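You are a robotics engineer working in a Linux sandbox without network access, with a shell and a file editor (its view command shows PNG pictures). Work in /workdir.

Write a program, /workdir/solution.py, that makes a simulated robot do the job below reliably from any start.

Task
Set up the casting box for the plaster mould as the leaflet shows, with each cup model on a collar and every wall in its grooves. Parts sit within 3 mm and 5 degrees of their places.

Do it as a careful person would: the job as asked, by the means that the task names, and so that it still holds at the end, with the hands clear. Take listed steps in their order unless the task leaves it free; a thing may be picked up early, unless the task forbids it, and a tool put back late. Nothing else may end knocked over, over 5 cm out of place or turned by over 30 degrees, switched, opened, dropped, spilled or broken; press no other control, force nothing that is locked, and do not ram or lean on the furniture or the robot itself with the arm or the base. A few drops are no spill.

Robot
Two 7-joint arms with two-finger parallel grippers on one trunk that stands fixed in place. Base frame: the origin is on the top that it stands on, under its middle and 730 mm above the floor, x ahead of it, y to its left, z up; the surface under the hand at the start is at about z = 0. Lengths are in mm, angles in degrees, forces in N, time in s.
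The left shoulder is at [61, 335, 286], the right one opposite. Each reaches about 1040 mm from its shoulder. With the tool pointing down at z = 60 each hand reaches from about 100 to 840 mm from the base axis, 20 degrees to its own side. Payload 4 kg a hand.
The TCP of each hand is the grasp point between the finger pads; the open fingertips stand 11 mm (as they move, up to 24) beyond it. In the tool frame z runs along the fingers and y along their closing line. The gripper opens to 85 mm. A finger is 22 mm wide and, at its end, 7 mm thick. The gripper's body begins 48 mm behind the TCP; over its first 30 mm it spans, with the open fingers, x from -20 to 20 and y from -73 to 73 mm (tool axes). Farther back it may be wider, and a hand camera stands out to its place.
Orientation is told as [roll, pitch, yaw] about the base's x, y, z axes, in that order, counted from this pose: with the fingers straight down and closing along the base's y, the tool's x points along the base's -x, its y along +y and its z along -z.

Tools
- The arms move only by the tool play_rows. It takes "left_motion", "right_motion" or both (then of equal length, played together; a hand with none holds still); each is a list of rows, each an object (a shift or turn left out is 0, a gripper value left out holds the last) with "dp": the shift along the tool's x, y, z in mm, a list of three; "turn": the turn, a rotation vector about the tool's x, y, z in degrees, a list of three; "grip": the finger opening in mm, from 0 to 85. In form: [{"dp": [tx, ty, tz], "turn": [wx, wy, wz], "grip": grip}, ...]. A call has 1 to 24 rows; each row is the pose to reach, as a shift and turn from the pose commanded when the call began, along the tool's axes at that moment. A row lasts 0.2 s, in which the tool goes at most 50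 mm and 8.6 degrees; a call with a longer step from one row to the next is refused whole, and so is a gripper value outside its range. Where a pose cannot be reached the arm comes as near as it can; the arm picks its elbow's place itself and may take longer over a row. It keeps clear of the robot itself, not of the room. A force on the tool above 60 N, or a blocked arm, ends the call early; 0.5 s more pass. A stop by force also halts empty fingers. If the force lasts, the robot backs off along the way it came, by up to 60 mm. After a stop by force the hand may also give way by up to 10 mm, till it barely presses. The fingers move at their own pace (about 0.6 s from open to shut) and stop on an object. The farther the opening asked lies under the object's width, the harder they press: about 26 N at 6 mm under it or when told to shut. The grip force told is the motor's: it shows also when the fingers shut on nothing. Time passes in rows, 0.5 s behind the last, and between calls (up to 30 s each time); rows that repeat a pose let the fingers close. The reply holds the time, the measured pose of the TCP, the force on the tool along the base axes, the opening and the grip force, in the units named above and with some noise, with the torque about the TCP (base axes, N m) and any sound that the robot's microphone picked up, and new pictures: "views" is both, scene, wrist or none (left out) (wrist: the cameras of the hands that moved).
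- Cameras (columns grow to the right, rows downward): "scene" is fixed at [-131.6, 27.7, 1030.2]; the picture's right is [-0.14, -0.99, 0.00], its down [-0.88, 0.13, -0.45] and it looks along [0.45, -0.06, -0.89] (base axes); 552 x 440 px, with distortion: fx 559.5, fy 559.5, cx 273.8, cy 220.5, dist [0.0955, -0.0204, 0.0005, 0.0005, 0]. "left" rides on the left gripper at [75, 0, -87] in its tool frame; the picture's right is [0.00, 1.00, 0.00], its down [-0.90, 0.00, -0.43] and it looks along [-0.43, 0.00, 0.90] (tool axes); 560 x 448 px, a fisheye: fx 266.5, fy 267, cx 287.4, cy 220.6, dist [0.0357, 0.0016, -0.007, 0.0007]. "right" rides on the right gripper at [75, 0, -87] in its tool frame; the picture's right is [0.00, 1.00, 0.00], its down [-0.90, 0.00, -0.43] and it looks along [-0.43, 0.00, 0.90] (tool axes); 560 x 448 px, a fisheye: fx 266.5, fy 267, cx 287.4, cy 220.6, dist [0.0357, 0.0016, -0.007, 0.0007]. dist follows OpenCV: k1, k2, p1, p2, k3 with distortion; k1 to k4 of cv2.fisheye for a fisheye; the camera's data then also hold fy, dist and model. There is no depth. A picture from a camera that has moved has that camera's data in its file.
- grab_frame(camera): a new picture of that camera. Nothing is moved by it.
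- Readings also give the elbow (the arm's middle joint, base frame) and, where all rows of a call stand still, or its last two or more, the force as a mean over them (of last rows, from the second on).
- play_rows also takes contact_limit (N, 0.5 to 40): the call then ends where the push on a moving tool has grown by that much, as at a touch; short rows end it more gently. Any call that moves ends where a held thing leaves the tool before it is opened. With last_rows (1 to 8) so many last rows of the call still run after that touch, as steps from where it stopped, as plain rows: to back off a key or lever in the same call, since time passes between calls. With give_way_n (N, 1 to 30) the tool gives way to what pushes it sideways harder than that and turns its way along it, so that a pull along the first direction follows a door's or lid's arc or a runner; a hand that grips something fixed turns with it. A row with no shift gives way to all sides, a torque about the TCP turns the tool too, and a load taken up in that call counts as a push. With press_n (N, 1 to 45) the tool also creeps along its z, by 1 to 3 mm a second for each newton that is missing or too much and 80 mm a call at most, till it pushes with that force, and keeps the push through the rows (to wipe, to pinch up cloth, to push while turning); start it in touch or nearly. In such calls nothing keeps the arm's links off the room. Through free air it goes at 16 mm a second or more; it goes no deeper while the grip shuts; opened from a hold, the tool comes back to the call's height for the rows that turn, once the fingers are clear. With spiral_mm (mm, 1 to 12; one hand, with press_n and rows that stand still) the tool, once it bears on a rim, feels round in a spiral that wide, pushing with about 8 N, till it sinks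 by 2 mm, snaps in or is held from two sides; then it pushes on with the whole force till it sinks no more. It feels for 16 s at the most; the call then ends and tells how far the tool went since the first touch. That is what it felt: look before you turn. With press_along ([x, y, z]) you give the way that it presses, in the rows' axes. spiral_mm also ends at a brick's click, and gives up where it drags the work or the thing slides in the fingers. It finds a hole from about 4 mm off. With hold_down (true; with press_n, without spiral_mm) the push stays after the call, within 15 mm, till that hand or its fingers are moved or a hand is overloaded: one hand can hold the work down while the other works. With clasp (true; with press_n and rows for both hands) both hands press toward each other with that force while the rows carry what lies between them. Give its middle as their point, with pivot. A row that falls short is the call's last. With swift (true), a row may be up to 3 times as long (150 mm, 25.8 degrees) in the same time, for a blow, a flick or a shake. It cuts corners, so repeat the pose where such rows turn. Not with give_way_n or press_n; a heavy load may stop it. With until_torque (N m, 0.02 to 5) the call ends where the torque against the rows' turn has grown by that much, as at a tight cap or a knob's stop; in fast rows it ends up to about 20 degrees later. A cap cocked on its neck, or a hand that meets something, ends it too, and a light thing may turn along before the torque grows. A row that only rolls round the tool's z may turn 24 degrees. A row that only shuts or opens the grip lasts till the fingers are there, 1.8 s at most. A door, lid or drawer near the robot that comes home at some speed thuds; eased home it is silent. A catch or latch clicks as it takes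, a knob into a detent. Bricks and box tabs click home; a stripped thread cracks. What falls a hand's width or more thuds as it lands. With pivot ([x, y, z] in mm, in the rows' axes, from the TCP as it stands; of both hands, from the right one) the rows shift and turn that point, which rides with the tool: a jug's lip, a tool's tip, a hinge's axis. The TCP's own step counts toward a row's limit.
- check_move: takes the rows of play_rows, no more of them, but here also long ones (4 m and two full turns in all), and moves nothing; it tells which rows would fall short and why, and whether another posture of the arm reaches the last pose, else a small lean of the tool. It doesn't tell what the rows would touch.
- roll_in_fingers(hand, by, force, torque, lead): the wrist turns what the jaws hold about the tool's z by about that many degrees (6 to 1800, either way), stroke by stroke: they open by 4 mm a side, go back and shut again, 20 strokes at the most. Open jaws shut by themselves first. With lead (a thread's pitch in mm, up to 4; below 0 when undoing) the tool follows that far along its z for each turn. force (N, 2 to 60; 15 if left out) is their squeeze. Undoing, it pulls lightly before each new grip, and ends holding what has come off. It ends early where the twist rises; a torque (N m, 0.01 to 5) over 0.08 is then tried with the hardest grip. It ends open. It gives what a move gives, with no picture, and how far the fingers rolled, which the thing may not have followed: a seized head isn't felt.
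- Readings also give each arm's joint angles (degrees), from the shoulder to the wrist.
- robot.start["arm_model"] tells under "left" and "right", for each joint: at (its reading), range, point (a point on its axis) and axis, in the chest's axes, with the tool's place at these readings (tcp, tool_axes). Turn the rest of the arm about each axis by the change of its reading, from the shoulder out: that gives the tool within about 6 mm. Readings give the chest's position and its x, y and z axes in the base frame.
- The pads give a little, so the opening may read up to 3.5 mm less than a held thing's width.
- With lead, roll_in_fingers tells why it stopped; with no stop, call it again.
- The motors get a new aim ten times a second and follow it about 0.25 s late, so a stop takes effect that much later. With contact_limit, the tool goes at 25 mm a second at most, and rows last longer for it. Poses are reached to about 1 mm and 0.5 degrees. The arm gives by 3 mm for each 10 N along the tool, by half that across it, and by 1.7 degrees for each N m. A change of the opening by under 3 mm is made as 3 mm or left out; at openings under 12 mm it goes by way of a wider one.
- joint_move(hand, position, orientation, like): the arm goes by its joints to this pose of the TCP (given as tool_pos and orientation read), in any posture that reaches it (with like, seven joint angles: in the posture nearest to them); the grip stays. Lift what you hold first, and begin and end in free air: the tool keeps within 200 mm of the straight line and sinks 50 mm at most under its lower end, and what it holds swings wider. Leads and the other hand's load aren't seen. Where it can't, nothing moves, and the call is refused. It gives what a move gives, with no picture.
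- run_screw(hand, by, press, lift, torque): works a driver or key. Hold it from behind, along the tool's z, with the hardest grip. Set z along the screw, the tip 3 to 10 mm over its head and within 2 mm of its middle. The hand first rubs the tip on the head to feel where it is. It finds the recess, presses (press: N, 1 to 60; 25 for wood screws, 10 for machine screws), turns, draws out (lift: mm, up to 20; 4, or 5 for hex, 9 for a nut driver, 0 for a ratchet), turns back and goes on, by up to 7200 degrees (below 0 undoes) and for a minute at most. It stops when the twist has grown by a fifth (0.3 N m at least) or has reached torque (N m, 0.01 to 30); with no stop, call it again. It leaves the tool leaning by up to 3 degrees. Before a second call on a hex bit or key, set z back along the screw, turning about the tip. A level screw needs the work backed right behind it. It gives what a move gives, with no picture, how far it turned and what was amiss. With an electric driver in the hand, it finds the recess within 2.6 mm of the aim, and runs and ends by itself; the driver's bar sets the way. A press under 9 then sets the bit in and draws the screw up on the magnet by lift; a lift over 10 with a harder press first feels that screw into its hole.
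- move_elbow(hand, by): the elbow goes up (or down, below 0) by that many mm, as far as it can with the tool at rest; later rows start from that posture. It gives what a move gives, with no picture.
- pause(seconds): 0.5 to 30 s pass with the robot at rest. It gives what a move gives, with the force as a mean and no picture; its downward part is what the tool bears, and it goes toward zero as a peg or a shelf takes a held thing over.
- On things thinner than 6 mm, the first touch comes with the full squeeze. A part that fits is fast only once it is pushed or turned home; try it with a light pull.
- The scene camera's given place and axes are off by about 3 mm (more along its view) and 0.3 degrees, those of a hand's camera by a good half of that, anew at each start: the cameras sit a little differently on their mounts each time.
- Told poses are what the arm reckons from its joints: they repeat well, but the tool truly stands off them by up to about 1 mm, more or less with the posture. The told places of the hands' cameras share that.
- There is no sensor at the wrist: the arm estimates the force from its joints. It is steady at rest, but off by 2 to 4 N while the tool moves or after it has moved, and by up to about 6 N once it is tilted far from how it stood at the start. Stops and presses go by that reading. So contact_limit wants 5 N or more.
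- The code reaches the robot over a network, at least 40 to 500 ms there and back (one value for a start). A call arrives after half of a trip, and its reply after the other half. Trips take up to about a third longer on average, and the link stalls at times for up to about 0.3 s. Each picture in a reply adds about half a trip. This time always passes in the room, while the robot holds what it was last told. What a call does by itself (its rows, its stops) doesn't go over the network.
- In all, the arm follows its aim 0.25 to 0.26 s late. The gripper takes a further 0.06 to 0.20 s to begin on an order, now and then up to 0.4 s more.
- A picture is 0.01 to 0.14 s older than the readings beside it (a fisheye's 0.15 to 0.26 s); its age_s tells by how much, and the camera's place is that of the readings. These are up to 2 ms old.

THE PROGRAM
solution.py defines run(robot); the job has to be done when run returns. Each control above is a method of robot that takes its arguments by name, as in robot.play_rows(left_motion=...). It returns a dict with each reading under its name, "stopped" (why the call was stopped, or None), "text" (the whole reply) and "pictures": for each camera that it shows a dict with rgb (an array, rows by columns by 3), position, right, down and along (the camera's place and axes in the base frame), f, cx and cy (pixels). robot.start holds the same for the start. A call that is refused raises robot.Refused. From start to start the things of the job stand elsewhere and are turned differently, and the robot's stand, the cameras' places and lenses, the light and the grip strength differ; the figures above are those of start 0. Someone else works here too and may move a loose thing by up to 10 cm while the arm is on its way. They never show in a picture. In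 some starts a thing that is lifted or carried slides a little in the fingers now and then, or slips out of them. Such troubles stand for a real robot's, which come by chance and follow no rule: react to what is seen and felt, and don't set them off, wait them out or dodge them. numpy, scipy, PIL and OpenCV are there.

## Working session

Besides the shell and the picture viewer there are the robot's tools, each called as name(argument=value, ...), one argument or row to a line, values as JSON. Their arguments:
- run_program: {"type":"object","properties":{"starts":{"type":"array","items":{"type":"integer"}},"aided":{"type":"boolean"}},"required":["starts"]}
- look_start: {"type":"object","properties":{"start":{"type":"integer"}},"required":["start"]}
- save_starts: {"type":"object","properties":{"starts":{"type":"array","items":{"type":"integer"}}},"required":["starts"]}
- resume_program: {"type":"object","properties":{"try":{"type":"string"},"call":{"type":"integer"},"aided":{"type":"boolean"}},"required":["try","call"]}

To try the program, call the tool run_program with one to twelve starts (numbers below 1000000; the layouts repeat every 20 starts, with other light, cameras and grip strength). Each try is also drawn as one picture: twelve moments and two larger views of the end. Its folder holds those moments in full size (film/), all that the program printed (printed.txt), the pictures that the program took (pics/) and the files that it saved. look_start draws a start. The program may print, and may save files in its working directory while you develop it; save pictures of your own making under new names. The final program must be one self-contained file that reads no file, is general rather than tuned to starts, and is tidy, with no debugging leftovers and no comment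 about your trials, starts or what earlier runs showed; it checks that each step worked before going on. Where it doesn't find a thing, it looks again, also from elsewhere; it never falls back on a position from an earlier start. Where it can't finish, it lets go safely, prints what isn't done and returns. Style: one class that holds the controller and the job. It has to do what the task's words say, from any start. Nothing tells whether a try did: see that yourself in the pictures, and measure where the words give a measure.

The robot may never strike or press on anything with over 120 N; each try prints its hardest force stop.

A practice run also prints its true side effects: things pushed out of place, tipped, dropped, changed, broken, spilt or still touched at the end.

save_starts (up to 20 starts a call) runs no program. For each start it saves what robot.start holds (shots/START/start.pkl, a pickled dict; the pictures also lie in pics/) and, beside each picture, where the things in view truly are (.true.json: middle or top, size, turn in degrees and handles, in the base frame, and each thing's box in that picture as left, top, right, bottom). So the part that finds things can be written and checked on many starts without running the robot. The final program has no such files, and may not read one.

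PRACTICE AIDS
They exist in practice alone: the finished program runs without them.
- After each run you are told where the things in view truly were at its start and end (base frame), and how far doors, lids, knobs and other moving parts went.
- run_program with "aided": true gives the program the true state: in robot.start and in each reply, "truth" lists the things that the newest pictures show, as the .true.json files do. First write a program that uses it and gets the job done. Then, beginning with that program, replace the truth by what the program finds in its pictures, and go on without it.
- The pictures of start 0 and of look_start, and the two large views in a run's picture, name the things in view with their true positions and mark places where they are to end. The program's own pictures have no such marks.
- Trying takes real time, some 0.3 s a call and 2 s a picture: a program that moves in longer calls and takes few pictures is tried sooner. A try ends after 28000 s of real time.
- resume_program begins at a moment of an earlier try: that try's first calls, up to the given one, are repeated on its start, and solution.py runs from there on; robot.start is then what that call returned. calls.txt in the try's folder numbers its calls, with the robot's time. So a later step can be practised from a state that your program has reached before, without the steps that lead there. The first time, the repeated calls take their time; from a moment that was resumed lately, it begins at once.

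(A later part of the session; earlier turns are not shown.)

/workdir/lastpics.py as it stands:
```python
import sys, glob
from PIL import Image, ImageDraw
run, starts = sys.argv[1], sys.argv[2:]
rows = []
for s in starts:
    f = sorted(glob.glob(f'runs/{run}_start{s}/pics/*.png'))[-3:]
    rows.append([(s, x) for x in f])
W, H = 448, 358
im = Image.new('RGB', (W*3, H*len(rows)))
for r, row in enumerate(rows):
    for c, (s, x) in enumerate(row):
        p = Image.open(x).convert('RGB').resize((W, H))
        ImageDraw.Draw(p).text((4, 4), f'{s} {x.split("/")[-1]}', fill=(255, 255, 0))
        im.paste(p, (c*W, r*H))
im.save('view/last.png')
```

```bash
cd /workdir && sed -n 1080,1420p solution.py
```

```text
        points, held = hand_shape(round(self.opening(hand))).skin, self.held
        if held and held.hand == hand:
            points = np.vstack([points, carry(held.grip @ shift(z=-held.droop), SHAPES[held.kind].skin)])
        return points

    # ------------------------------------------------------------ moves

    def play(self, hand, poses, grip=None, look=False, **options):
        """Plays rows through poses on a line, and tells whether all were played. Only a contact limit may end them."""
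        start, goal = self.aims[hand], poses[-1]
        rows = [row_of(start, pose) for pose in poses + [goal] * look]
        if grip is not None:
            rows[0]["grip"] = float(np.clip(grip, 0, 85))
        self.state = self.robot.play_rows(**{f"{hand}_motion": rows}, views="wrist" if look else "none", **options)
        if self.state["stopped"] and "contact_limit" in options:
            way, gone = (goal - start)[:3, 3], (self.tool(hand) - start)[:3, 3]
            self.aims[hand] = between(start, goal, np.clip(gone @ way / (way @ way), 0, 1))
            self.check_hold(hand)
            return False
        self.check_arrival(hand, goal)
        return True

    def has_lost(self, hand):
        return self.held is not None and self.held.hand == hand and not self.is_holding(hand, self.held.kind)

    def check_hold(self, hand):
        if self.has_lost(hand):
            kind, self.held = self.held.kind, None
            raise RuntimeError(f"the {kind} has slipped out of the fingers")

    def check_arrival(self, hand, goal):
        short = self.state["stopped"] or np.linalg.norm((self.tool(hand) - goal)[:3, 3]) > 6
        self.aims[hand] = self.tool(hand) if short else goal
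        self.check_hold(hand)
        if short:
            raise RuntimeError(f"the {hand} hand fell short: {self.state['stopped'] or 'its way is barred'}")

    def slide(self, hand, goal, pace=30.0, **options):
        """Moves the hand straight to the goal, by about so many mm a row."""
        step = step_between(self.aims[hand], goal)
        count = int(min(22, max(np.linalg.norm(step[:3]) / pace, np.linalg.norm(step[3:]) / 5.0))) + 1
        return self.play(hand, [between(self.aims[hand], goal, (row + 1) / count) for row in range(count)], **options)

    def look(self, hand):
        self.slide(hand, self.aims[hand], look=True)
        return self.view(hand)

    def glance(self, hand):
        self.state = {**self.state, "pictures": self.robot.grab_frame(camera=hand)["pictures"]}
        return self.view(hand)

    def raised(self, pose, points):
        """The pose, lifted as far as is needed for the points that ride on it to clear everything on the table."""
        return shift(z=max(0.0, SAFE_HEIGHT - carry(pose, points)[:, 2].min())) @ pose

    def rise(self, hand):
        """Lifts the hand above everything on the table, or as far as the arm keeps clear of the room."""
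        arm, start, room = self.arms[hand], self.aims[hand], self.room()
        least = link_clearances(arm, self.angles(hand), room).min(initial=6)
        for climb in np.arange((self.raised(start, self.body(hand)) - start)[2, 3], 3, -4):
            angles = reach(arm, shift(z=climb) @ start, self.angles(hand), list(range(7)))
            if angles is None or link_clearances(arm, angles, room).min() >= least:
                self.slide(hand, shift(z=climb) @ start)
                break

    def postures(self, hand, path):
        """The joint angles along a path of slides, with the least swivel that keeps the arm off the room; or None."""
        arm, room = self.arms[hand], self.room()
        for swivel in SWIVELS:
            angles = elbow_up(arm, path[0], swivel)
            if angles is None and swivel == 0:
                break
            if angles is not None and (passed := follow(arm, angles, path, room)):
                return passed
        return None

    def rehearse(self, hand, path, opening):
        """Makes sure that the robot would not keep the hand from sliding along a path."""
        rows = [{**row_of(self.aims[hand], pose), "grip": opening} for pose in path]
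        if "fall short" in self.robot.check_move(**{f"{hand}_motion": rows})["text"]:
            raise RuntimeError(f"the way of the {hand} hand is barred")

    def swing(self, hand, pose, angles):
        orientation = Rotation.from_matrix((pose @ TOOL_DOWN)[:3, :3]).as_euler("xyz", degrees=True)
        self.state = self.robot.joint_move(hand=hand, position=pose[:3, 3].tolist(), orientation=orientation.tolist(),
                                           like=angles.tolist())

    def travel(self, hand, goal, onward=()):
        """Takes the hand by its joints to a pose above everything on the table, from which it can slide onward.

        An arm that meets something goes back, and keeps away from that posture from then on.
        """
        self.rise(hand)
        arm, body, idle = self.arms[hand], self.body(hand)[::3], [(self.tool(OTHER[hand]), IDLE_HAND)]
        room, fixtures = self.room() + idle, self.fixtures() + idle

        def margins(angles):
            points = carry(forward(arm, angles)[0], body)
            return np.r_[points[:, 2].min() - (SAFE_HEIGHT - 10), 650 - np.abs(points[:, 1]).max(),
                         self.board[0, 3] + 260 - points[:, 0].max(), clearances(points, fixtures, 15) - 12,
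                         link_clearances(arm, angles, room) - 7, angles - arm.limits[:, 0] - 3,
                         arm.limits[:, 1] - angles - 3,
                         [np.abs(angles - snag)[:4].max() - 12 for other, snag in self.snags if other == hand]]

        goals = [shift(z=-sag) @ goal for sag in (0, 8, 16, 24)]
        goal = next((goal for goal in goals if self.postures(hand, [goal, *onward])), goal)
        ends = self.postures(hand, [goal, *onward])
        way = ends and route(self.angles(hand), ends[0], margins)
        if not way:
            raise RuntimeError(f"the {hand} hand finds no clear way")
        self.parked.discard(hand)
        for angles, pose in zip(way, [forward(arm, angles)[0] for angles in way[:-1]] + [goal]):
            before = self.tool(hand), self.angles(hand)
            try:
                self.swing(hand, pose, angles)
            except self.robot.Refused:
                self.snags.append((hand, (before[1] + angles) / 2))
                raise
            if self.state["stopped"] and not self.has_lost(hand):
                self.snags.append((hand, self.angles(hand)))
                self.swing(hand, *before)
            self.check_arrival(hand, pose)

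    def park(self, hand):
        if hand not in self.parked:
            self.travel(hand, tool_pose(290, SIDES[hand] * 520, 190, SIDES[hand] * 100))
            self.parked.add(hand)

    def take_turn(self, hand):
        """Gets the other hand out of this one's way."""
        self.park(OTHER[hand])
        self.active = hand

    def look_from(self, hand, x, y, yaw, height=200):
        """A picture by an open hand that points down."""
        self.take_turn(hand)
        if self.opening(hand) < 80:
            self.rise(hand)
            self.slide(hand, self.aims[hand], grip=85)
        poses = [tool_pose(x, y, height, yaw + extra) for extra in (0, 25, -25)]
        self.travel(hand, next((pose for pose in poses if self.postures(hand, [pose])), poses[0]))
        return self.look(hand)

    def look_at(self, point, yaw=90):
        """A picture from above a point, by the hand that works there."""
        hand = self.active if abs(point[1]) < 150 else HANDS[int(point[1] < 0)]
        x, y = np.clip(point[:2], (270, -520), (self.board[0, 3] + 20, 520))
        return self.look_from(hand, x, y, yaw, 180)

    # ------------------------------------------------------------ keeping track of the parts

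    def set_base(self, pose):
        self.base = pose
        for part in self.parts:
            if part.seat is not None:
                part.pose = pose @ part.seat

    def track_base(self, views, hidden=()):
        """Fits the base, with all that is seated on it, to pictures, and tells whether it is there; None if hidden."""
        loose = [solid for part in self.loose(self.places) for solid in solids_of(part.kind, part.pose)]
        sights = [sight(view, loose + list(hidden)) for view in views]
        found = fit(assembly(self.parts), self.base, sights, (3, 3, 1, 0.5, 0.5, 2), (4, 4, 0, 0, 0, 2))
        if found.count < 80:
            return None
        if found.support > CONVINCING:
            self.set_base(found.pose)
        return bool(found.support > CONVINCING)

    def loose(self, places):
        """The loose parts that belong in one of the places."""
        kinds = [place.kind for place in places]
        return [part for part in self.parts if part.seat is None and part.kind in kinds]

    def missing(self):
        """How many parts of each kind are yet to be found."""
        return Counter(place.kind for place in self.places) - Counter(part.kind for part in self.parts)

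    def refit(self, part, views, search=6):
        """Fits a loose part anew near its last pose; None where the views don't show that place."""
        return identify(part.kind, stances(part.kind, part.pose, self.board), views, self.blockers(part), search)

    def forget(self, part):
        self.parts = [other for other in self.parts if other is not part]
        for place in self.places:
            place.part = None if place.part is part else place.part

    def take_in(self, views):
        """Adds the missing parts that the views show best, and tells whether there were any.

        Once the hands have been at work, a part may also have strayed; a plain stand wins if it fits nearly as well.
        """
        def taken(kind):
            return self.blockers() + self.feet() + self.bays * ("wall" not in kind)

        known, fits, vacant = len(self.parts), [], vacant_cells(self.board, self.things() + self.feet() + self.bays)
        for kind, count in self.missing().items():
            fits += [(found.support, kind, found) for found in discover(kind, count, views, self.board, taken(kind))]
            if self.tried and "wall" not in kind:
                fits += [(found.support - 0.05, kind, found)
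                         for found in discover_stray(kind, views, self.board, taken(kind), vacant)]
        for _, kind, found in sorted(fits, key=lambda entry: -entry[0]):
            if kind in self.missing() and clearances(carry(found.pose, SHAPES[kind].core), taken(kind), 1).min() > 0:
                self.parts.append(Record(kind=kind, pose=found.pose, seat=None))
                self.bays += [(found.pose, HOLDER_BAY)] * ("wall" in kind)
        return len(self.parts) > known

    def update(self, views):
        """Checks the base and the loose parts against new pictures, and searches these for what is missing."""
        near = [view for view, _, _ in sights_of("base", self.base, views, [])]
        if near and self.track_base(near) is False:
            for found in discover("base", 1, views, self.board, [])[:1]:
                self.set_base(found.pose @ turn(z=180 * (found.pose[:3, 0] @ self.base[:3, 0] < 0)))
        for part in self.loose(self.places):
            found = self.refit(part, views)
            if found and found.support < CONVINCING:
                self.forget(part)
            elif found:
                part.pose = found.pose
        while self.take_in(views):
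            pass

    def survey(self):
        """Calibrates the cameras, and finds the board, the base and the parts."""
        self.board = find_board([self.glance(hand) for hand in HANDS])
        views = [self.look_from(*lookout) for lookout in LOOKOUTS]
        by_camera = [[view for view in views if view.mount is self.mounts[hand]] for hand in HANDS]
        for own in by_camera:
            locate_camera(own)
        self.board = find_board(views)
        bases = discover("base", 1, views, self.board, [])
        if not bases:
            raise RuntimeError("the base is not to be seen")
        for own in by_camera:
            aim_camera(own, bases[0].pose)
        self.base = stained_end_first(bases[0].pose, views)
        self.board = fit(SHAPES["board"], self.board, [sight(view, self.blockers()) for view in views],
                         (5, 5, 0.1, 0.02, 0.02, 1), (4, 4, 0, 0, 0, 0)).pose
        self.update(views)
        if self.missing():
            self.search([self.base[:3, 3]])

    def search(self, spots):
        """Looks at spots from two sides. While a part is missing, it looks at the box and from new lookouts, too."""
        views = [self.look_at(spot, yaw) for spot in spots for yaw in (90, -90)]
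        self.update(views)
        if self.missing() or not self.open_places():
            self.check_box()
        aside = next(self.detours)
        for hand, x, y, yaw in sorted(LOOKOUTS, key=lambda lookout: np.linalg.norm(lookout[1:3] - spots[0][:2])):
            if self.missing():
                views.append(self.look_from(hand, x, y + aside, yaw))
                self.update(views)

    # ------------------------------------------------------------ planning

    def stations(self, pose, opening, load):
        """The poses that the hand passes on its way down to this one, empty, and up again with its load."""
        skin, standoff = hand_shape(round(opening)).skin, pose @ shift(z=-STANDOFF)
        return [self.raised(standoff, skin), standoff, pose, self.raised(pose, np.vstack([skin, load]))]

    def effort(self, hand, pose, opening, load, limit, picking):
        """What speaks against picking up or setting down a load at this pose; infinite beyond the limit."""
        skin = hand_shape(round(opening)).skin
        _, standoff, _, lifted = stations = self.stations(pose, opening, load)
        ground = [(np.eye(4), TABLE), (self.board, BOARD_AND_MARGIN)]
        if tilt_of(pose @ TOOL_DOWN) > STEEPEST or clearances(carry(pose, skin), ground, 2).min() < 1.5:
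            return np.inf
        obstacles, gaps = self.blockers() + self.bays + self.fixtures(), 14.0
        for passed in (pose, between(pose, standoff, 0.3), standoff, between(pose, lifted, 0.2),
                       between(pose, lifted, 0.5), lifted):
            gaps = np.minimum(gaps, clearances(carry(passed, skin), obstacles, 14))
            if gaps.min() < 1.5 or 1.5 * (14 - gaps).sum() > limit:
                return np.inf
        postures = self.postures(hand, stations if picking else stations[::-1])
        if not postures:
            return np.inf
        strain = max(0.4 * max(0, abs(angles[6]) - 130) + 2 * max(0, angles[3] - 134) + 0.3 * abs(angles[2]) +
                     max(0, 40 - angles[3]) for angles in postures)
        repeats = sum(hand == other and (np.abs(step_between(pose, tried)) < 20).all() for other, tried in self.tried)
        return 1.5 * (14 - gaps).sum() + strain + 15 * repeats

    def best_seat(self, hand, kind, grip, places, limit=np.inf):
        """The least effort, the place and the heading for a part that sits in the tool by this grip."""
        best, load = (np.inf, None, None), carry(grip, SHAPES[kind].skin)
        for place in places:
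            for heading in place.headings:
                if place.kind == kind and best[0] > 2:
                    pose = self.base @ seat_of(place) @ turn(z=heading) @ inverse(grip)
                    effort = self.effort(hand, pose, GRASPS[kind].width + 10, load, min(limit, best[0]), False)
                    best = (effort, place, heading) if effort < best[0] else best
        return best

    def plan(self, parts, places):
        """Chooses one of the parts for these places, the hand and the grasp; None if none will do."""
        options = [(reluctance(hand, part, way) + 10 * (hand in self.parked), part, hand, way) for part in parts
                   for way in GRASPS[part.kind].ways for hand in HANDS]
        best, seats = Record(cost=np.inf), {}
        for cost, part, hand, way in sorted(options, key=lambda option: option[0]):
            key = (part.kind, hand, way.style)
            if cost + seats.get(key, 0) < best.cost - 3:
                cost += self.effort(hand, part.pose @ way.tool, GRASPS[part.kind].width + 16,
                                    carry(way.grip, SHAPES[part.kind].skin), best.cost - cost, True)
                if cost < best.cost - 3:
                    if key not in seats:
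                        seats[key] = self.best_seat(hand, part.kind, way.grip, places)[0]
                    if cost + seats[key] < best.cost:
                        best = Record(cost=cost + seats[key], part=part, hand=hand, way=way)
        return best if best.cost < np.inf else None

    # ------------------------------------------------------------ one part

    def check_surroundings(self, view, spot):
        """Makes sure that the loose parts round a spot still stand where they did."""
        for part in self.loose(self.places):
            if np.linalg.norm(part.pose[:3, 3] - spot) < 220:
                found = self.refit(part, [view], 3)
                if found and found.count > 60 and found.support < DOUBTFUL:
                    raise RuntimeError(f"a {part.kind} is not where it was")

    def check_part(self, part, views):
        """Fits the part to the newest picture and then to all of them, and makes sure that it hasn't moved."""
        before = part.pose
        for some, search in ((views[-1:], 8), (views, 3)):
            found = self.refit(part, some, search)
            if found and found.support > DOUBTFUL:
                part.pose = aligned(part.kind, found.pose, before)
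            elif found or some is views:
                self.forget(part)
                raise RuntimeError(f"the {part.kind} is not where it was")
        step = step_between(before, part.pose)
        if np.linalg.norm(step[:3]) > 6 or np.linalg.norm(step[3:]) > 8:
            raise RuntimeError(f"the {part.kind} has moved")

    def pick(self, plan):
        """Closes in on a part, fitting it anew on the way, grips it and lifts it."""
        hand, part, grasp, width = plan.hand, plan.part, plan.way.tool, GRASPS[plan.part.kind].width
        self.take_turn(hand)
        self.tried.append((hand, part.pose @ grasp))
        above, *onward = self.stations(part.pose @ grasp, width + 16, carry(plan.way.grip, SHAPES[part.kind].skin))
        self.travel(hand, above, onward)
        self.rehearse(hand, onward, width + 16)
```

```bash
cd /workdir && sed -n 1420,1710p solution.py
```

```text
        self.rehearse(hand, onward, width + 16)
        views = [self.look(hand)]
        self.check_surroundings(views[0], part.pose[:3, 3])
        self.slide(hand, part.pose @ grasp @ shift(z=-STANDOFF), grip=width + 16, look=True)
        views.append(self.view(hand))
        self.check_part(part, views)
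        self.slide(hand, part.pose @ grasp @ shift(z=5 - STANDOFF), 3)
        if not self.slide(hand, part.pose @ grasp, 5, contact_limit=10, look=True):
            raise RuntimeError(f"the fingers met something at the {part.kind}")
        views.append(self.view(hand))
        self.check_part(part, views)
        if np.linalg.norm(step_between(self.tool(hand), part.pose @ grasp)[:3]) > 1.5:
            self.slide(hand, part.pose @ grasp, 3)
        grip = inverse(self.tool(hand)) @ part.pose
        self.slide(hand, self.aims[hand], grip=width - 12)
        if not self.is_holding(hand, part.kind):
            self.slide(hand, self.aims[hand], grip=width + 16)
            raise RuntimeError(f"the fingers missed the {part.kind}")
        self.forget(part)
        self.held = Record(kind=part.kind, hand=hand, grip=squared(grip, plan.way.grip), pads=plan.way.pads,
                           origin=part.pose, droop=0.0)
        self.slide(hand, shift(z=25) @ self.aims[hand], 8)
        self.rise(hand)

    def track_held(self, view):
        """Fits the held part to the picture, since it may slide and tip between the pads.

        A wall shows its edge alone, so its grip is changed only where it has plainly moved.
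        """
        held, sights = self.held, [sight(view, self.blockers(), view.tool)]
        guesses = product((0, 10, 20, 30, -10), ((2, 0.5, 4, 0.1, 0.5, 0.1), (3, 1, 6, 3, 5, 0.1)))
        near, *others = (fit(SHAPES[held.kind], held.grip @ shift(z=-slid), sights, spread, (3, 0, 6, 0, 0, 0),
                             held.pads) for slid, spread in guesses)
        far, is_wall = max(others, key=lambda found: found.support), "wall" in held.kind
        found = far if far.support > near.support + (0.2 if is_wall else 0.1) else near
        if found.support > CONVINCING and (found is far or not is_wall):
            held.grip = found.pose

    def height_over(self, seat):
        return step_between(seat, self.tool(self.held.hand) @ self.held.grip)[2]

    def thread(self, mouth):
        """Dips the held wall into the mouths of its grooves, one end after the other, and tells whether that went well.

        Each of the dips tells how far out and how high the first end is, and how far the second end rises above it.
        """
        held, hand = self.held, self.held.hand
        length = np.ptp(SHAPES[held.kind].edges[:, 0])
        for end in (1, -1):
            path = [mouth @ shift(end * (length / 2 + out), 0, high) @ turn(y=end * np.degrees(rise / length)) @
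                    shift(-end * length / 2) @ inverse(held.grip) for out, high, rise in DIPS]
            if (clearances(carry(path[0], self.body(hand)), self.fixtures(), 10).min() > 8 and
                    follow(self.arms[hand], self.angles(hand), path, self.room())):
                return all(self.slide(hand, pose, 3, contact_limit=8) for pose in path)
        return False

    def lower(self, seat, entry):
        """Lowers the held part along the axis of a seat, and tells whether it got there.

        Where a chamfer pushes the hand aside, the way down goes on from there. A wall that rides on a post is hardly
        felt: it tips between the pads until it jams halfway down.
        """
        held, is_wall = self.held, "wall" in self.held.kind
        self.slide(held.hand, seat @ shift(z=entry + 12) @ inverse(held.grip), 3)
        height = entry - 5 if is_wall and self.thread(seat @ shift(z=entry)) else entry + 4
        start = seat @ shift(z=height) @ inverse(held.grip)
        self.slide(held.hand, start, 3)
        for _ in range(3):
            drops = [*np.arange(1.5, min(7.5, height), 1.5),
                     *np.linspace(min(7.5, height), height + 1.5, int(min(17, height / 2.5)) + 2)]
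            self.play(held.hand, [shift(*-drop * seat[:3, 2]) @ start for drop in drops], contact_limit=8)
            if not 2.0 < self.height_over(seat) < min(height, entry) - 1.0:
                break
            start, height = shift(*(self.tool(held.hand) - start)[:3, 3]) @ start, self.height_over(seat)
        if is_wall and UNSEEN_SLIDE < self.height_over(seat) < entry - 15:
            held.droop = self.height_over(seat)
            raise RuntimeError(f"the {held.kind} has tipped in the fingers")
        if self.height_over(seat) > 2.0:
            self.track_held(self.look(held.hand))
        return self.height_over(seat) < (UNSEEN_SLIDE if is_wall else 2.5)

    def insert(self, places):
        """Sets the held part into the best of the places."""
        held = self.held
        hand = held.hand
        self.track_held(self.look(hand))
        _, place, heading = self.best_seat(hand, held.kind, held.grip, places)
        if place is None:
            raise RuntimeError(f"the {held.kind} can't be set in as it is held")

        def seat():
            return self.base @ seat_of(place) @ turn(z=heading)

        def hover():
            return seat() @ shift(z=place.entry + HOVER) @ inverse(held.grip)

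        onward = self.stations(seat() @ inverse(held.grip), self.opening(hand) + 10, self.body(hand))[2::-1]
        self.travel(hand, self.raised(hover(), self.body(hand)), onward)
        self.rehearse(hand, onward, self.opening(hand))
        self.track_held(self.look(hand))
        aside = 0.0
        for steps in (0, 1, -1, 2, -2):
            self.slide(hand, hover(), look=True)
            view = self.view(hand)
            self.track_held(view)
            hidden = solids_of(held.kind, view.tool @ held.grip)
            if not self.track_base([view], hidden):
                raise RuntimeError("the base is not where it was")
            for post in place.posts:
                self.inspect(post, [(view, self.base)], hidden)
            if self.lower(seat() @ shift(*steps * aside * held.pads[:3, 0]), place.entry):
                return self.release(place, heading)
            tipped = step_between(seat() @ held.pads, self.tool(hand) @ held.grip @ held.pads)[4]
            aside = aside or np.copysign(2.5 if "wall" in held.kind else 1.0, tipped)
            climb = place.entry + HOVER - self.height_over(seat())
            self.slide(hand, shift(*climb * seat()[:3, 2]) @ self.aims[hand], 8)
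        raise RuntimeError(f"the {held.kind} doesn't go home")

    def let_go(self):
        """Opens the fingers, and draws the hand back from the part that it has set down."""
        held, hand = self.held, self.held.hand
        part, self.held = Record(kind=held.kind, pose=self.tool(hand) @ held.grip, seat=None), None
        self.parts.append(part)
        self.slide(hand, self.aims[hand], grip=GRASPS[held.kind].width + 10)
        self.slide(hand, self.aims[hand] @ shift(z=-STANDOFF), 15)
        return part

    def release(self, place, heading):
        """Lets go of a part that has gone home, and looks whether it sits in its place."""
        hand, part = self.held.hand, self.let_go()
        place.part, part.seat = part, seat_of(place) @ turn(z=heading)
        part.pose = self.base @ part.seat
        self.slide(hand, self.aims[hand], grip=85, look=True)
        view = self.view(hand)
        if not self.track_base([view]) or self.inspect(place, [(view, self.base)]) != "home":
            self.check_box()

    def put_back(self):
        """Sets the held part down on its origin, where it has to be found anew."""
        hand, goal = self.held.hand, self.held.origin @ inverse(self.held.grip)
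        above = shift(z=35 + self.held.droop) @ goal
        if np.linalg.norm((goal - self.aims[hand])[:2, 3]) > 10 or self.aims[hand][2, 3] > above[2, 3]:
            self.travel(hand, self.raised(goal, self.body(hand)), [goal])
            self.slide(hand, above)
        for _ in range(3):
            self.slide(hand, shift(z=-3) @ goal, 2.5, contact_limit=8)
            if self.tool(hand)[2, 3] < goal[2, 3] + 5:
                break
        self.forget(self.let_go())

    def set_down(self):
        """Lowers the held part where it is, until it bears on something, and lets go of it."""
        hand = self.held.hand
        lowest = carry(self.aims[hand], self.body(hand))[:, 2].min()
        self.slide(hand, shift(z=-lowest) @ self.aims[hand], 4, contact_limit=8)
        self.let_go()

    def regrip(self, parts):
        """Picks up one of these parts, which can't be set in from where they lie, to be put back on a clear spot."""
        kind = parts[0].kind
        for stands in stands_for(kind, self.board, self.base, self.blockers() + self.bays):
            if plan := self.plan([part for part in parts if part.kind == kind], stands):
                self.pick(plan)
                self.track_held(self.look(plan.hand))
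                _, stand, heading = self.best_seat(plan.hand, kind, self.held.grip, stands)
                if stand:
                    self.held.origin = self.base @ stand.seat @ turn(z=heading)
                raise RuntimeError(f"the {kind} has to be gripped anew")
        for part in parts:
            self.forget(part)
        raise RuntimeError(f"no {kind} is to be had")

    def inspect(self, place, looks, hidden=()):
        """What (view, pose of the base) pairs show of a place: that it is hidden, empty, or its part askew or home."""
        sights = [sight(view, self.blockers(place.part) + list(hidden), base) for view, base in looks]
        found = fit(SHAPES[place.kind], place.seat, sights, (2, 2, 1, 0.5, 0.5, 2),
                    (2, 2, 12 * (len(looks) > 1), 0, 0, 0))
        if found.count < 40:
            return "hidden"
        if found.support < DOUBTFUL or not (place.part or found.support > CONVINCING and
                                            has_tint(place.kind, found.pose, sights)):
            return "empty"
        place.seen = found.pose
        return "home" if is_home(place, found.pose) else "askew"

    def look_over(self, yaw):
        """A picture of the box, and the pose of the base in it."""
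        view = self.look_at(self.base[:3, 3], yaw)
        if not self.track_base([view]):
            raise RuntimeError("the base is not where it was")
        return view, self.base

    def check_box(self):
        """Takes note of which parts are in their places, seen from two sides, or from four where one seems amiss."""
        looks, filled = [self.look_over(yaw) for yaw in (90, -90)], [place for place in self.places if place.part]
        amiss = [place for place in filled if self.inspect(place, looks) in ("empty", "askew")]
        if amiss:
            looks += [self.look_over(yaw) for yaw in (55, -55)]
        for place in amiss + self.open_places():
            if place.part or place.kind in self.missing():
                state = self.inspect(place, looks)
                if state == "home" and not place.part:
                    place.part = Record(kind=place.kind, pose=self.base @ place.seat, seat=place.seat)
                    self.parts.append(place.part)
                elif state in ("empty", "askew") and place.part:
                    self.forget(place.part)
                if state == "askew":
                    self.parts.append(Record(kind=place.kind, pose=self.base @ place.seen, seat=None))

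    # ------------------------------------------------------------ the whole job

    def open_places(self):
        """The open places of the first step that isn't done."""
        return next(filter(None, ([place for place in step if place.part is None] for step in self.steps)), [])

    def next_places(self):
        """The places to choose from. Posts go in from the side where the board bears the base."""
        places = self.open_places()
        if places[0].kind == "post":
            return [min(places, key=lambda place: board_edge(self.board, (self.base @ place.seat)[:2, 3])[0])]
        return places

    def next_parts(self, places):
        """The parts to choose from. One that lies on the base is in the way of the others."""
        parts, base = self.loose(places), solids_of("base", self.base @ shift(z=BASE.top))[:1]
        if not parts:
            raise RuntimeError(f"no {places[0].kind} is to be seen")
        return [part for part in parts if clearances(carry(part.pose, SHAPES[part.kind].skin), base, 1) < 0] or parts

    def build(self):
        """Sets in the parts that are left, step by step."""
        if self.base is None:
            self.survey()
        while step := self.open_places():
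            places = self.next_places()
            parts = self.next_parts(places)
            plan = self.plan([part for part in parts if not has_fallen(part.pose)], places)
            if plan is None:
                self.regrip(parts)
            self.pick(plan)
            self.insert(places)
            if all(place.part for place in step):
                self.check_box()

    def free_hand(self):
        """Puts back what the hand holds, or else draws the empty hand back from where it works."""
        if self.held:
            self.put_back()
        elif self.aims[self.active][2, 3] < SAFE_HEIGHT:
            self.attempt(self.slide, self.active, self.aims[self.active] @ shift(z=-30), 10)

    def recover(self):
        """Frees the hand, and looks anew at where it was."""
        spots = [self.held.origin[:3, 3]] if self.held else []
        spots.append(self.aims[self.active][:3, 3])
        self.free_hand()
        if self.base is not None:
            self.search(spots)
        elif self.board is None:
            for hand in HANDS:
                self.slide(hand, shift(x=-15) @ self.aims[hand] @ turn(z=15))

    def attempt(self, action, *arguments):
        try:
            action(*arguments)
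            return True
        except (RuntimeError, self.robot.Refused) as error:
            print(f"Setback: {error}.")
            return False

    def run(self):
        """Builds the box, taking it up again after each setback, and ends with the hands empty and clear."""
        setbacks, done = Counter(), self.attempt(self.build)
        while not done and max(setbacks.values(), default=0) < MOST_SETBACKS:
            setbacks[sum(place.part is None for place in self.places)] += 1
            done = self.attempt(self.recover) and self.attempt(self.build)
        if not self.attempt(self.free_hand) and self.held:
            self.attempt(self.set_down)
        for hand in HANDS * (self.board is not None):
            self.attempt(self.park, hand)
        left = [place.kind for place in self.places if place.part is None]
        print("All parts are in their places." if done else f"Not done: {', '.join(left) or 'the last check'}.")


def run(robot):
    CastingBoxJob(robot).run()
```

View /workdir/view/last.png

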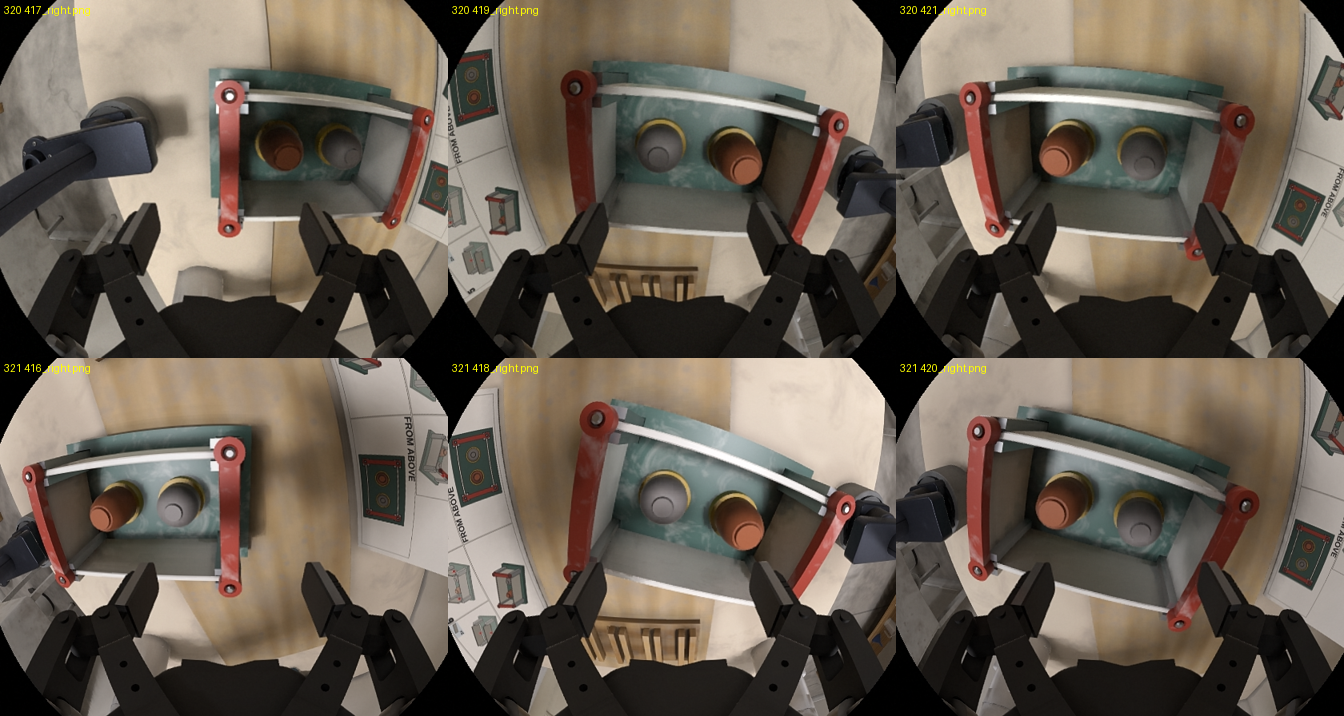

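run_program(
  starts=[324,325,326,327,328,329,330,331],
)

```text
start 324: the program ran to its end; ended at 895 s after 360 calls; force stops 0; side effects: none; picture: runs/044_start324/film.png
truly, at the start (base frame, mm): casting base middle [276.0, 19.0, 36.0], turned -34.0 degrees; model collar middle [254.0, -166.0, 19.0], turned -90.0 degrees; cup model middle [258.0, -280.0, 38.0], turned 113.0 degrees; model collar middle [167.0, -377.0, 7.0], turned 166.0 degrees; cup model middle [392.0, -325.0, 32.0], turned -37.0 degrees; corner post middle [344.0, -166.0, 68.0], turned -98.0 degrees; corner post middle [344.0, -251.0, 68.0], turned -93.0 degrees; corner post middle [429.0, -166.0, 68.0], turned 2.0 degrees; corner post middle [429.0, -251.0, 68.0], turned 7.0 degrees; long wall middle [428.0, 320.0, 66.0], turned -90.0 degrees; long wall middle [368.0, 319.0, 66.0], turned -90.0 degrees; short wall middle [308.0, 319.0, 66.0], turned -90.0 degrees; short wall middle [248.0, 319.0, 66.0], turned -90.0 degrees; tie bar middle [458.0, 140.0, 19.0], turned -92.0 degrees; tie bar middle [485.0, -142.0, 19.0], turned -97.0 degrees; mould board middle [353.0, 29.0, 6.0], turned -90.0 degrees
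truly, at the end (base frame, mm): casting base middle [276.0, 19.0, 36.0], turned -34.0 degrees; model collar middle [311.0, -4.0, 39.0], turned -64.0 degrees; cup model middle [243.0, 43.0, 72.0], turned -161.0 degrees; model collar middle [243.0, 43.0, 39.0], turned -93.0 degrees; cup model middle [311.0, -3.0, 66.0], turned 108.0 degrees; corner post middle [391.0, 14.0, 77.0], turned 146.0 degrees; corner post middle [324.0, -85.0, 77.0], turned 56.0 degrees; corner post middle [162.0, 25.0, 77.0], turned -34.0 degrees; corner post middle [230.0, 124.0, 77.0], turned -124.0 degrees; long wall middle [311.0, 69.0, 74.0], turned -35.0 degrees; long wall middle [243.0, -30.0, 74.0], turned -34.0 degrees; short wall middle [357.0, -36.0, 74.0], turned -124.0 degrees; short wall middle [196.0, 75.0, 74.0], turned -124.0 degrees; tie bar middle [358.0, -37.0, 124.0], turned 56.0 degrees; tie bar middle [195.0, 76.0, 124.0], turned 56.0 degrees; blue t-shirt middle [328.0, -576.0, 32.0], its own corners (two of the hem, then the upper outer ends) [[249.0, -580.0, 1.0], [321.0, -572.0, 1.0], [378.0, -674.0, 1.0], [274.0, -499.0, 1.0]], the middle of its top edge [412.0, -598.0, 5.0], 20% lying open
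All parts are in their places.

start 325: the program ran to its end; ended at 1072 s after 360 calls; force stops 0; side effects: none; picture: runs/044_start325/film.png
truly, at the start (base frame, mm): casting base middle [304.0, 57.0, 36.0], turned 103.0 degrees; model collar middle [286.0, -170.0, 19.0], turned 176.0 degrees; cup model middle [177.0, -349.0, 26.0], turned 144.0 degrees; model collar middle [276.0, -263.0, 19.0], turned -58.0 degrees; cup model middle [395.0, -367.0, 32.0], turned -56.0 degrees; corner post middle [350.0, -180.0, 68.0], turned -98.0 degrees; corner post middle [350.0, -265.0, 68.0], turned -93.0 degrees; corner post middle [435.0, -180.0, 68.0], turned 2.0 degrees; corner post middle [435.0, -265.0, 68.0], turned 7.0 degrees; long wall middle [435.0, 305.0, 66.0], turned -90.0 degrees; long wall middle [375.0, 305.0, 66.0], turned -90.0 degrees; short wall middle [315.0, 305.0, 66.0], turned -90.0 degrees; short wall middle [255.0, 305.0, 66.0], turned -90.0 degrees; tie bar middle [486.0, 110.0, 19.0], turned -79.0 degrees; tie bar middle [465.0, -55.0, 19.0], turned -88.0 degrees; wall holder middle [345.0, 305.0, 28.0], turned -90.0 degrees
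truly, at the end (base frame, mm): casting base middle [304.0, 57.0, 36.0], turned 103.0 degrees; model collar middle [295.0, 97.0, 39.0], turned -111.0 degrees; cup model middle [313.0, 17.0, 72.0], turned -114.0 degrees; model collar middle [313.0, 17.0, 39.0], turned 30.0 degrees; cup model middle [295.0, 97.0, 66.0], turned 32.0 degrees; corner post middle [384.0, -26.0, 77.0], turned 103.0 degrees; corner post middle [341.0, 165.0, 77.0], turned -167.0 degrees; corner post middle [224.0, 140.0, 77.0], turned -78.0 degrees; corner post middle [267.0, -51.0, 77.0], turned 13.0 degrees; long wall middle [245.0, 44.0, 74.0], turned -78.0 degrees; long wall middle [362.0, 70.0, 74.0], turned -77.0 degrees; short wall middle [283.0, 152.0, 74.0], turned 12.0 degrees; short wall middle [325.0, -39.0, 74.0], turned 12.0 degrees; tie bar middle [325.0, -40.0, 124.0], turned 13.0 degrees; tie bar middle [282.0, 154.0, 124.0], turned 13.0 degrees; blue t-shirt middle [328.0, -576.0, 32.0], its own corners (two of the hem, then the upper outer ends) [[249.0, -580.0, 1.0], [321.0, -572.0, 1.0], [377.0, -674.0, 1.0], [273.0, -499.0, 1.0]], the middle of its top edge [412.0, -598.0, 5.0], 20% lying open
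All parts are in their places.

start 326: the program ran to its end; ended at 980 s after 378 calls; force stops 0; side effects: none; picture: runs/044_start326/film.png
truly, at the start (base frame, mm): casting base middle [217.0, 59.0, 36.0], turned -79.0 degrees; model collar middle [394.0, -306.0, 19.0], turned 62.0 degrees; cup model middle [127.0, -247.0, 26.0], turned 90.0 degrees; model collar middle [218.0, -336.0, 19.0], turned 177.0 degrees; cup model middle [300.0, -305.0, 32.0], turned -90.0 degrees; corner post middle [300.0, -130.0, 68.0], turned -98.0 degrees; corner post middle [300.0, -215.0, 68.0], turned -93.0 degrees; corner post middle [385.0, -130.0, 68.0], turned 2.0 degrees; corner post middle [385.0, -215.0, 68.0], turned 7.0 degrees; long wall middle [385.0, 355.0, 66.0], turned -90.0 degrees; long wall middle [325.0, 355.0, 66.0], turned -90.0 degrees; short wall middle [265.0, 355.0, 66.0], turned -90.0 degrees; short wall middle [205.0, 355.0, 66.0], turned -90.0 degrees; tie bar middle [375.0, 155.0, 19.0], turned -72.0 degrees; tie bar middle [415.0, -5.0, 19.0], turned -88.0 degrees; mould board middle [310.0, 65.0, 6.0], turned -90.0 degrees
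truly, at the end (base frame, mm): casting base middle [217.0, 59.0, 36.0], turned -79.0 degrees; model collar middle [209.0, 100.0, 39.0], turned 73.0 degrees; cup model middle [209.0, 99.0, 72.0], turned -4.0 degrees; model collar middle [226.0, 19.0, 39.0], turned -82.0 degrees; cup model middle [226.0, 19.0, 66.0], turned -4.0 degrees; corner post middle [295.0, -25.0, 77.0], turned 101.0 degrees; corner post middle [257.0, 167.0, 77.0], turned -168.0 degrees; corner post middle [139.0, 143.0, 77.0], turned -78.0 degrees; corner post middle [178.0, -49.0, 77.0], turned 11.0 degrees; long wall middle [159.0, 47.0, 74.0], turned -78.0 degrees; long wall middle [276.0, 71.0, 74.0], turned -79.0 degrees; short wall middle [236.0, -37.0, 74.0], turned -168.0 degrees; short wall middle [198.0, 155.0, 74.0], turned -169.0 degrees; tie bar middle [237.0, -39.0, 124.0], turned -168.0 degrees; tie bar middle [197.0, 156.0, 124.0], turned -169.0 degrees; blue t-shirt middle [278.0, -526.0, 32.0], its own corners (two of the hem, then the upper outer ends) [[199.0, -530.0, 1.0], [271.0, -522.0, 1.0], [327.0, -624.0, 1.0], [223.0, -449.0, 1.0]], the middle of its top edge [362.0, -548.0, 5.0], 20% lying open
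All parts are in their places.

start 327: the program ran to its end; ended at 893 s after 359 calls; force stops 0; side effects: none; picture: runs/044_start327/film.png
truly, at the start (base frame, mm): casting base middle [258.0, -50.0, 35.0], turned -1.0 degrees; model collar middle [260.0, -230.0, 19.0], turned -90.0 degrees; cup model middle [258.0, -431.0, 38.0], turned -170.0 degrees; model collar middle [222.0, -327.0, 19.0], turned -15.0 degrees; cup model middle [435.0, -389.0, 32.0], turned 105.0 degrees; corner post middle [350.0, -230.0, 68.0], turned -98.0 degrees; corner post middle [350.0, -315.0, 68.0], turned -93.0 degrees; corner post middle [435.0, -230.0, 68.0], turned 2.0 degrees; corner post middle [435.0, -315.0, 68.0], turned 7.0 degrees; long wall middle [435.0, 255.0, 66.0], turned -90.0 degrees; long wall middle [375.0, 255.0, 66.0], turned -90.0 degrees; short wall middle [315.0, 255.0, 66.0], turned -90.0 degrees; short wall middle [255.0, 255.0, 66.0], turned -90.0 degrees; tie bar middle [393.0, 124.0, 19.0], turned -173.0 degrees; tie bar middle [488.0, -257.0, 19.0], turned 81.0 degrees; mould board middle [360.0, -35.0, 6.0], turned -90.0 degrees
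truly, at the end (base frame, mm): casting base middle [258.0, -50.0, 35.0], turned -1.0 degrees; model collar middle [299.0, -50.0, 38.0], turned -76.0 degrees; cup model middle [216.0, -49.0, 70.0], turned -80.0 degrees; model collar middle [217.0, -49.0, 37.0], turned 59.0 degrees; cup model middle [298.0, -50.0, 65.0], turned 179.0 degrees; corner post middle [354.0, -111.0, 76.0], turned 89.0 degrees; corner post middle [356.0, 9.0, 76.0], turned 179.0 degrees; corner post middle [158.0, -108.0, 74.0], turned -1.0 degrees; corner post middle [160.0, 12.0, 74.0], turned -91.0 degrees; long wall middle [256.0, -110.0, 73.0], turned 179.0 degrees; long wall middle [258.0, 10.0, 73.0], turned 179.0 degrees; short wall middle [355.0, -51.0, 74.0], turned -90.0 degrees; short wall middle [159.0, -49.0, 72.0], turned -91.0 degrees; tie bar middle [356.0, -51.0, 124.0], turned 90.0 degrees; tie bar middle [157.0, -48.0, 121.0], turned -91.0 degrees; blue t-shirt middle [328.0, -626.0, 32.0], its own corners (two of the hem, then the upper outer ends) [[249.0, -630.0, 1.0], [321.0, -622.0, 1.0], [378.0, -724.0, 1.0], [274.0, -549.0, 1.0]], the middle of its top edge [412.0, -648.0, 5.0], 20% lying open
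All parts are in their places.

start 328: the program ran to its end; ended at 1031 s after 374 calls; force stops 0; side effects: none; picture: runs/044_start328/film.png
truly, at the start (base frame, mm): casting base middle [256.0, 27.0, 35.0], turned 21.0 degrees; model collar middle [279.0, -182.0, 19.0], turned -11.0 degrees; cup model middle [179.0, -273.0, 26.0], turned -67.0 degrees; model collar middle [263.0, -389.0, 19.0], turned 19.0 degrees; cup model middle [423.0, -360.0, 32.0], turned 70.0 degrees; corner post middle [350.0, -180.0, 68.0], turned -98.0 degrees; corner post middle [350.0, -265.0, 68.0], turned -93.0 degrees; corner post middle [435.0, -180.0, 68.0], turned 2.0 degrees; corner post middle [435.0, -265.0, 68.0], turned 7.0 degrees; long wall middle [435.0, 305.0, 66.0], turned -90.0 degrees; long wall middle [375.0, 305.0, 66.0], turned -90.0 degrees; short wall middle [315.0, 305.0, 66.0], turned -90.0 degrees; short wall middle [255.0, 305.0, 66.0], turned -90.0 degrees; tie bar middle [455.0, 113.0, 19.0], turned -82.0 degrees; tie bar middle [465.0, -55.0, 19.0], turned -88.0 degrees; mould board middle [360.0, 15.0, 6.0], turned -90.0 degrees
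truly, at the end (base frame, mm): casting base middle [255.0, 27.0, 35.0], turned 21.0 degrees; model collar middle [294.0, 42.0, 38.0], turned 85.0 degrees; cup model middle [216.0, 12.0, 70.0], turned -31.0 degrees; model collar middle [217.0, 13.0, 37.0], turned 58.0 degrees; cup model middle [294.0, 42.0, 65.0], turned -104.0 degrees; corner post middle [324.0, 119.0, 77.0], turned -159.0 degrees; corner post middle [367.0, 7.0, 77.0], turned 111.0 degrees; corner post middle [142.0, 48.0, 73.0], turned -69.0 degrees; corner post middle [185.0, -64.0, 74.0], turned 21.0 degrees; long wall middle [233.0, 83.0, 73.0], turned -159.0 degrees; long wall middle [276.0, -29.0, 73.0], turned -159.0 degrees; short wall middle [346.0, 63.0, 75.0], turned -69.0 degrees; tie bar middle [162.0, -9.0, 121.0], turned -69.0 degrees; tie bar middle [346.0, 64.0, 124.0], turned 111.0 degrees; blue t-shirt middle [328.0, -576.0, 32.0], its own corners (two of the hem, then the upper outer ends) [[249.0, -580.0, 1.0], [321.0, -572.0, 1.0], [378.0, -674.0, 1.0], [274.0, -499.0, 1.0]], the middle of its top edge [412.0, -598.0, 5.0], 20% lying open; wall holder middle [345.0, 305.0, 28.0], turned -90.0 degrees
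Setback: the collar has slipped out of the fingers.
All parts are in their places.

start 329: the program ran to its end; ended at 1149 s after 416 calls; force stops 0; side effects: none; picture: runs/044_start329/film.png
truly, at the start (base frame, mm): casting base middle [253.0, 37.0, 36.0], turned 115.0 degrees; model collar middle [260.0, -180.0, 19.0], turned -90.0 degrees; cup model middle [170.0, -386.0, 26.0], turned -120.0 degrees; model collar middle [216.0, -257.0, 19.0], turned 19.0 degrees; cup model middle [325.0, -377.0, 32.0], turned -166.0 degrees; corner post middle [350.0, -180.0, 68.0], turned -98.0 degrees; corner post middle [350.0, -265.0, 68.0], turned -93.0 degrees; corner post middle [435.0, -180.0, 68.0], turned 2.0 degrees; corner post middle [435.0, -265.0, 68.0], turned 7.0 degrees; long wall middle [435.0, 305.0, 66.0], turned -90.0 degrees; long wall middle [375.0, 305.0, 66.0], turned -90.0 degrees; short wall middle [315.0, 305.0, 66.0], turned -90.0 degrees; short wall middle [255.0, 305.0, 66.0], turned -90.0 degrees; tie bar middle [465.0, 125.0, 19.0], turned -92.0 degrees; tie bar middle [465.0, -55.0, 19.0], turned -88.0 degrees; wall holder middle [345.0, 305.0, 28.0], turned -90.0 degrees
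truly, at the end (base frame, mm): casting base middle [253.0, 37.0, 36.0], turned 115.0 degrees; model collar middle [271.0, 0.0, 39.0], turned -64.0 degrees; cup model middle [270.0, 0.0, 72.0], turned -5.0 degrees; model collar middle [236.0, 74.0, 39.0], turned 30.0 degrees; cup model middle [236.0, 74.0, 66.0], turned 52.0 degrees; corner post middle [349.0, -26.0, 77.0], turned 115.0 degrees; corner post middle [265.0, 151.0, 77.0], turned -155.0 degrees; corner post middle [241.0, -77.0, 77.0], turned 26.0 degrees; corner post middle [157.0, 99.0, 77.0], turned -65.0 degrees; long wall middle [199.0, 11.0, 74.0], turned -64.0 degrees; long wall middle [307.0, 62.0, 74.0], turned -65.0 degrees; short wall middle [294.0, -51.0, 74.0], turned 25.0 degrees; short wall middle [211.0, 125.0, 74.0], turned 26.0 degrees; tie bar middle [295.0, -53.0, 124.0], turned 26.0 degrees; tie bar middle [210.0, 127.0, 124.0], turned 26.0 degrees; blue t-shirt middle [328.0, -576.0, 32.0], its own corners (two of the hem, then the upper outer ends) [[249.0, -580.0, 1.0], [321.0, -572.0, 1.0], [377.0, -674.0, 1.0], [273.0, -499.0, 1.0]], the middle of its top edge [412.0, -598.0, 5.0], 20% lying open
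Setback: the grey cup has slipped out of the fingers.
Setback: the grey cup is not where it was.
Setback: the post has slipped out of the fingers.
Setback: the post has slipped out of the fingers.
All parts are in their places.

start 330: the program ran to its end; ended at 956 s after 361 calls; force stops 0; side effects: none; picture: runs/044_start330/film.png
truly, at the start (base frame, mm): casting base middle [255.0, 20.0, 35.0], turned 28.0 degrees; model collar middle [441.0, -356.0, 19.0], turned 7.0 degrees; cup model middle [170.0, -360.0, 26.0], turned 123.0 degrees; model collar middle [226.0, -251.0, 19.0], turned -32.0 degrees; cup model middle [332.0, -374.0, 32.0], turned -4.0 degrees; corner post middle [350.0, -180.0, 68.0], turned -98.0 degrees; corner post middle [350.0, -265.0, 68.0], turned -93.0 degrees; corner post middle [435.0, -180.0, 68.0], turned 2.0 degrees; corner post middle [435.0, -265.0, 68.0], turned 7.0 degrees; long wall middle [435.0, 305.0, 66.0], turned -90.0 degrees; long wall middle [375.0, 305.0, 66.0], turned -90.0 degrees; short wall middle [315.0, 305.0, 66.0], turned -90.0 degrees; short wall middle [255.0, 305.0, 66.0], turned -90.0 degrees; tie bar middle [465.0, 125.0, 19.0], turned -92.0 degrees; tie bar middle [465.0, -55.0, 19.0], turned -88.0 degrees; mould board middle [360.0, 15.0, 6.0], turned -90.0 degrees
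truly, at the end (base frame, mm): casting base middle [254.0, 20.0, 35.0], turned 28.0 degrees; model collar middle [291.0, 39.0, 39.0], turned -85.0 degrees; cup model middle [218.0, 1.0, 70.0], turned -164.0 degrees; model collar middle [218.0, 1.0, 37.0], turned -34.0 degrees; cup model middle [290.0, 39.0, 66.0], turned -112.0 degrees; corner post middle [312.0, 119.0, 77.0], turned -152.0 degrees; corner post middle [368.0, 13.0, 78.0], turned 118.0 degrees; corner post middle [139.0, 28.0, 73.0], turned -62.0 degrees; corner post middle [195.0, -78.0, 74.0], turned 28.0 degrees; long wall middle [225.0, 73.0, 73.0], turned -153.0 degrees; long wall middle [282.0, -32.0, 74.0], turned -152.0 degrees; short wall middle [340.0, 65.0, 75.0], turned -62.0 degrees; short wall middle [167.0, -25.0, 71.0], turned -62.0 degrees; tie bar middle [164.0, -26.0, 121.0], turned -63.0 degrees; tie bar middle [340.0, 67.0, 124.0], turned 118.0 degrees; blue t-shirt middle [328.0, -576.0, 32.0], its own corners (two of the hem, then the upper outer ends) [[249.0, -580.0, 1.0], [321.0, -572.0, 1.0], [378.0, -674.0, 1.0], [274.0, -499.0, 1.0]], the middle of its top edge [412.0, -598.0, 5.0], 20% lying open
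All parts are in their places.

start 331: the program ran to its end; ended at 955 s after 365 calls; force stops 0; side effects: none; picture: runs/044_start331/film.png
truly, at the start (base frame, mm): casting base middle [341.0, 12.0, 36.0], turned -90.0 degrees; model collar middle [245.0, -178.0, 19.0], turned 149.0 degrees; cup model middle [281.0, -294.0, 38.0], turned -164.0 degrees; model collar middle [183.0, -277.0, 13.0], turned 120.0 degrees; cup model middle [376.0, -356.0, 32.0], turned -19.0 degrees; corner post middle [350.0, -180.0, 68.0], turned -98.0 degrees; corner post middle [350.0, -265.0, 68.0], turned -93.0 degrees; corner post middle [435.0, -180.0, 68.0], turned 2.0 degrees; corner post middle [435.0, -265.0, 68.0], turned 7.0 degrees; long wall middle [435.0, 305.0, 66.0], turned -90.0 degrees; long wall middle [375.0, 305.0, 66.0], turned -90.0 degrees; short wall middle [315.0, 305.0, 66.0], turned -90.0 degrees; short wall middle [255.0, 305.0, 66.0], turned -90.0 degrees; tie bar middle [465.0, 125.0, 19.0], turned -92.0 degrees; tie bar middle [465.0, -55.0, 19.0], turned -88.0 degrees; wall holder middle [345.0, 305.0, 28.0], turned -90.0 degrees
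truly, at the end (base frame, mm): casting base middle [341.0, 12.0, 36.0], turned -90.0 degrees; model collar middle [341.0, -28.0, 39.0], turned 164.0 degrees; cup model middle [341.0, 53.0, 72.0], turned 16.0 degrees; model collar middle [341.0, 54.0, 39.0], turned -179.0 degrees; cup model middle [341.0, -28.0, 66.0], turned 176.0 degrees; corner post middle [401.0, 110.0, 77.0], turned -180.0 degrees; corner post middle [401.0, -86.0, 77.0], turned 90.0 degrees; corner post middle [281.0, 110.0, 77.0], turned -90.0 degrees; corner post middle [281.0, -86.0, 77.0], turned 0.0 degrees; long wall middle [401.0, 13.0, 74.0], turned 90.0 degrees; long wall middle [281.0, 13.0, 74.0], turned -90.0 degrees; short wall middle [341.0, -86.0, 74.0], turned -180.0 degrees; short wall middle [341.0, 110.0, 74.0], turned 0.0 degrees; tie bar middle [341.0, 111.0, 124.0], turned -180.0 degrees; tie bar middle [342.0, -88.0, 124.0], turned 0.0 degrees; blue t-shirt middle [328.0, -576.0, 32.0], its own corners (two of the hem, then the upper outer ends) [[249.0, -580.0, 1.0], [321.0, -572.0, 1.0], [378.0, -674.0, 1.0], [274.0, -499.0, 1.0]], the middle of its top edge [412.0, -598.0, 5.0], 20% lying open
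All parts are in their places.
```

```bash
cd /workdir && ls runs/044_start328 && python lastpics.py 044 328 329 && cmp solution.py runs/044_start331/solution.py && echo same
```

```text
calls.txt
film
film.png
pics
printed.txt
solution.py
same
```

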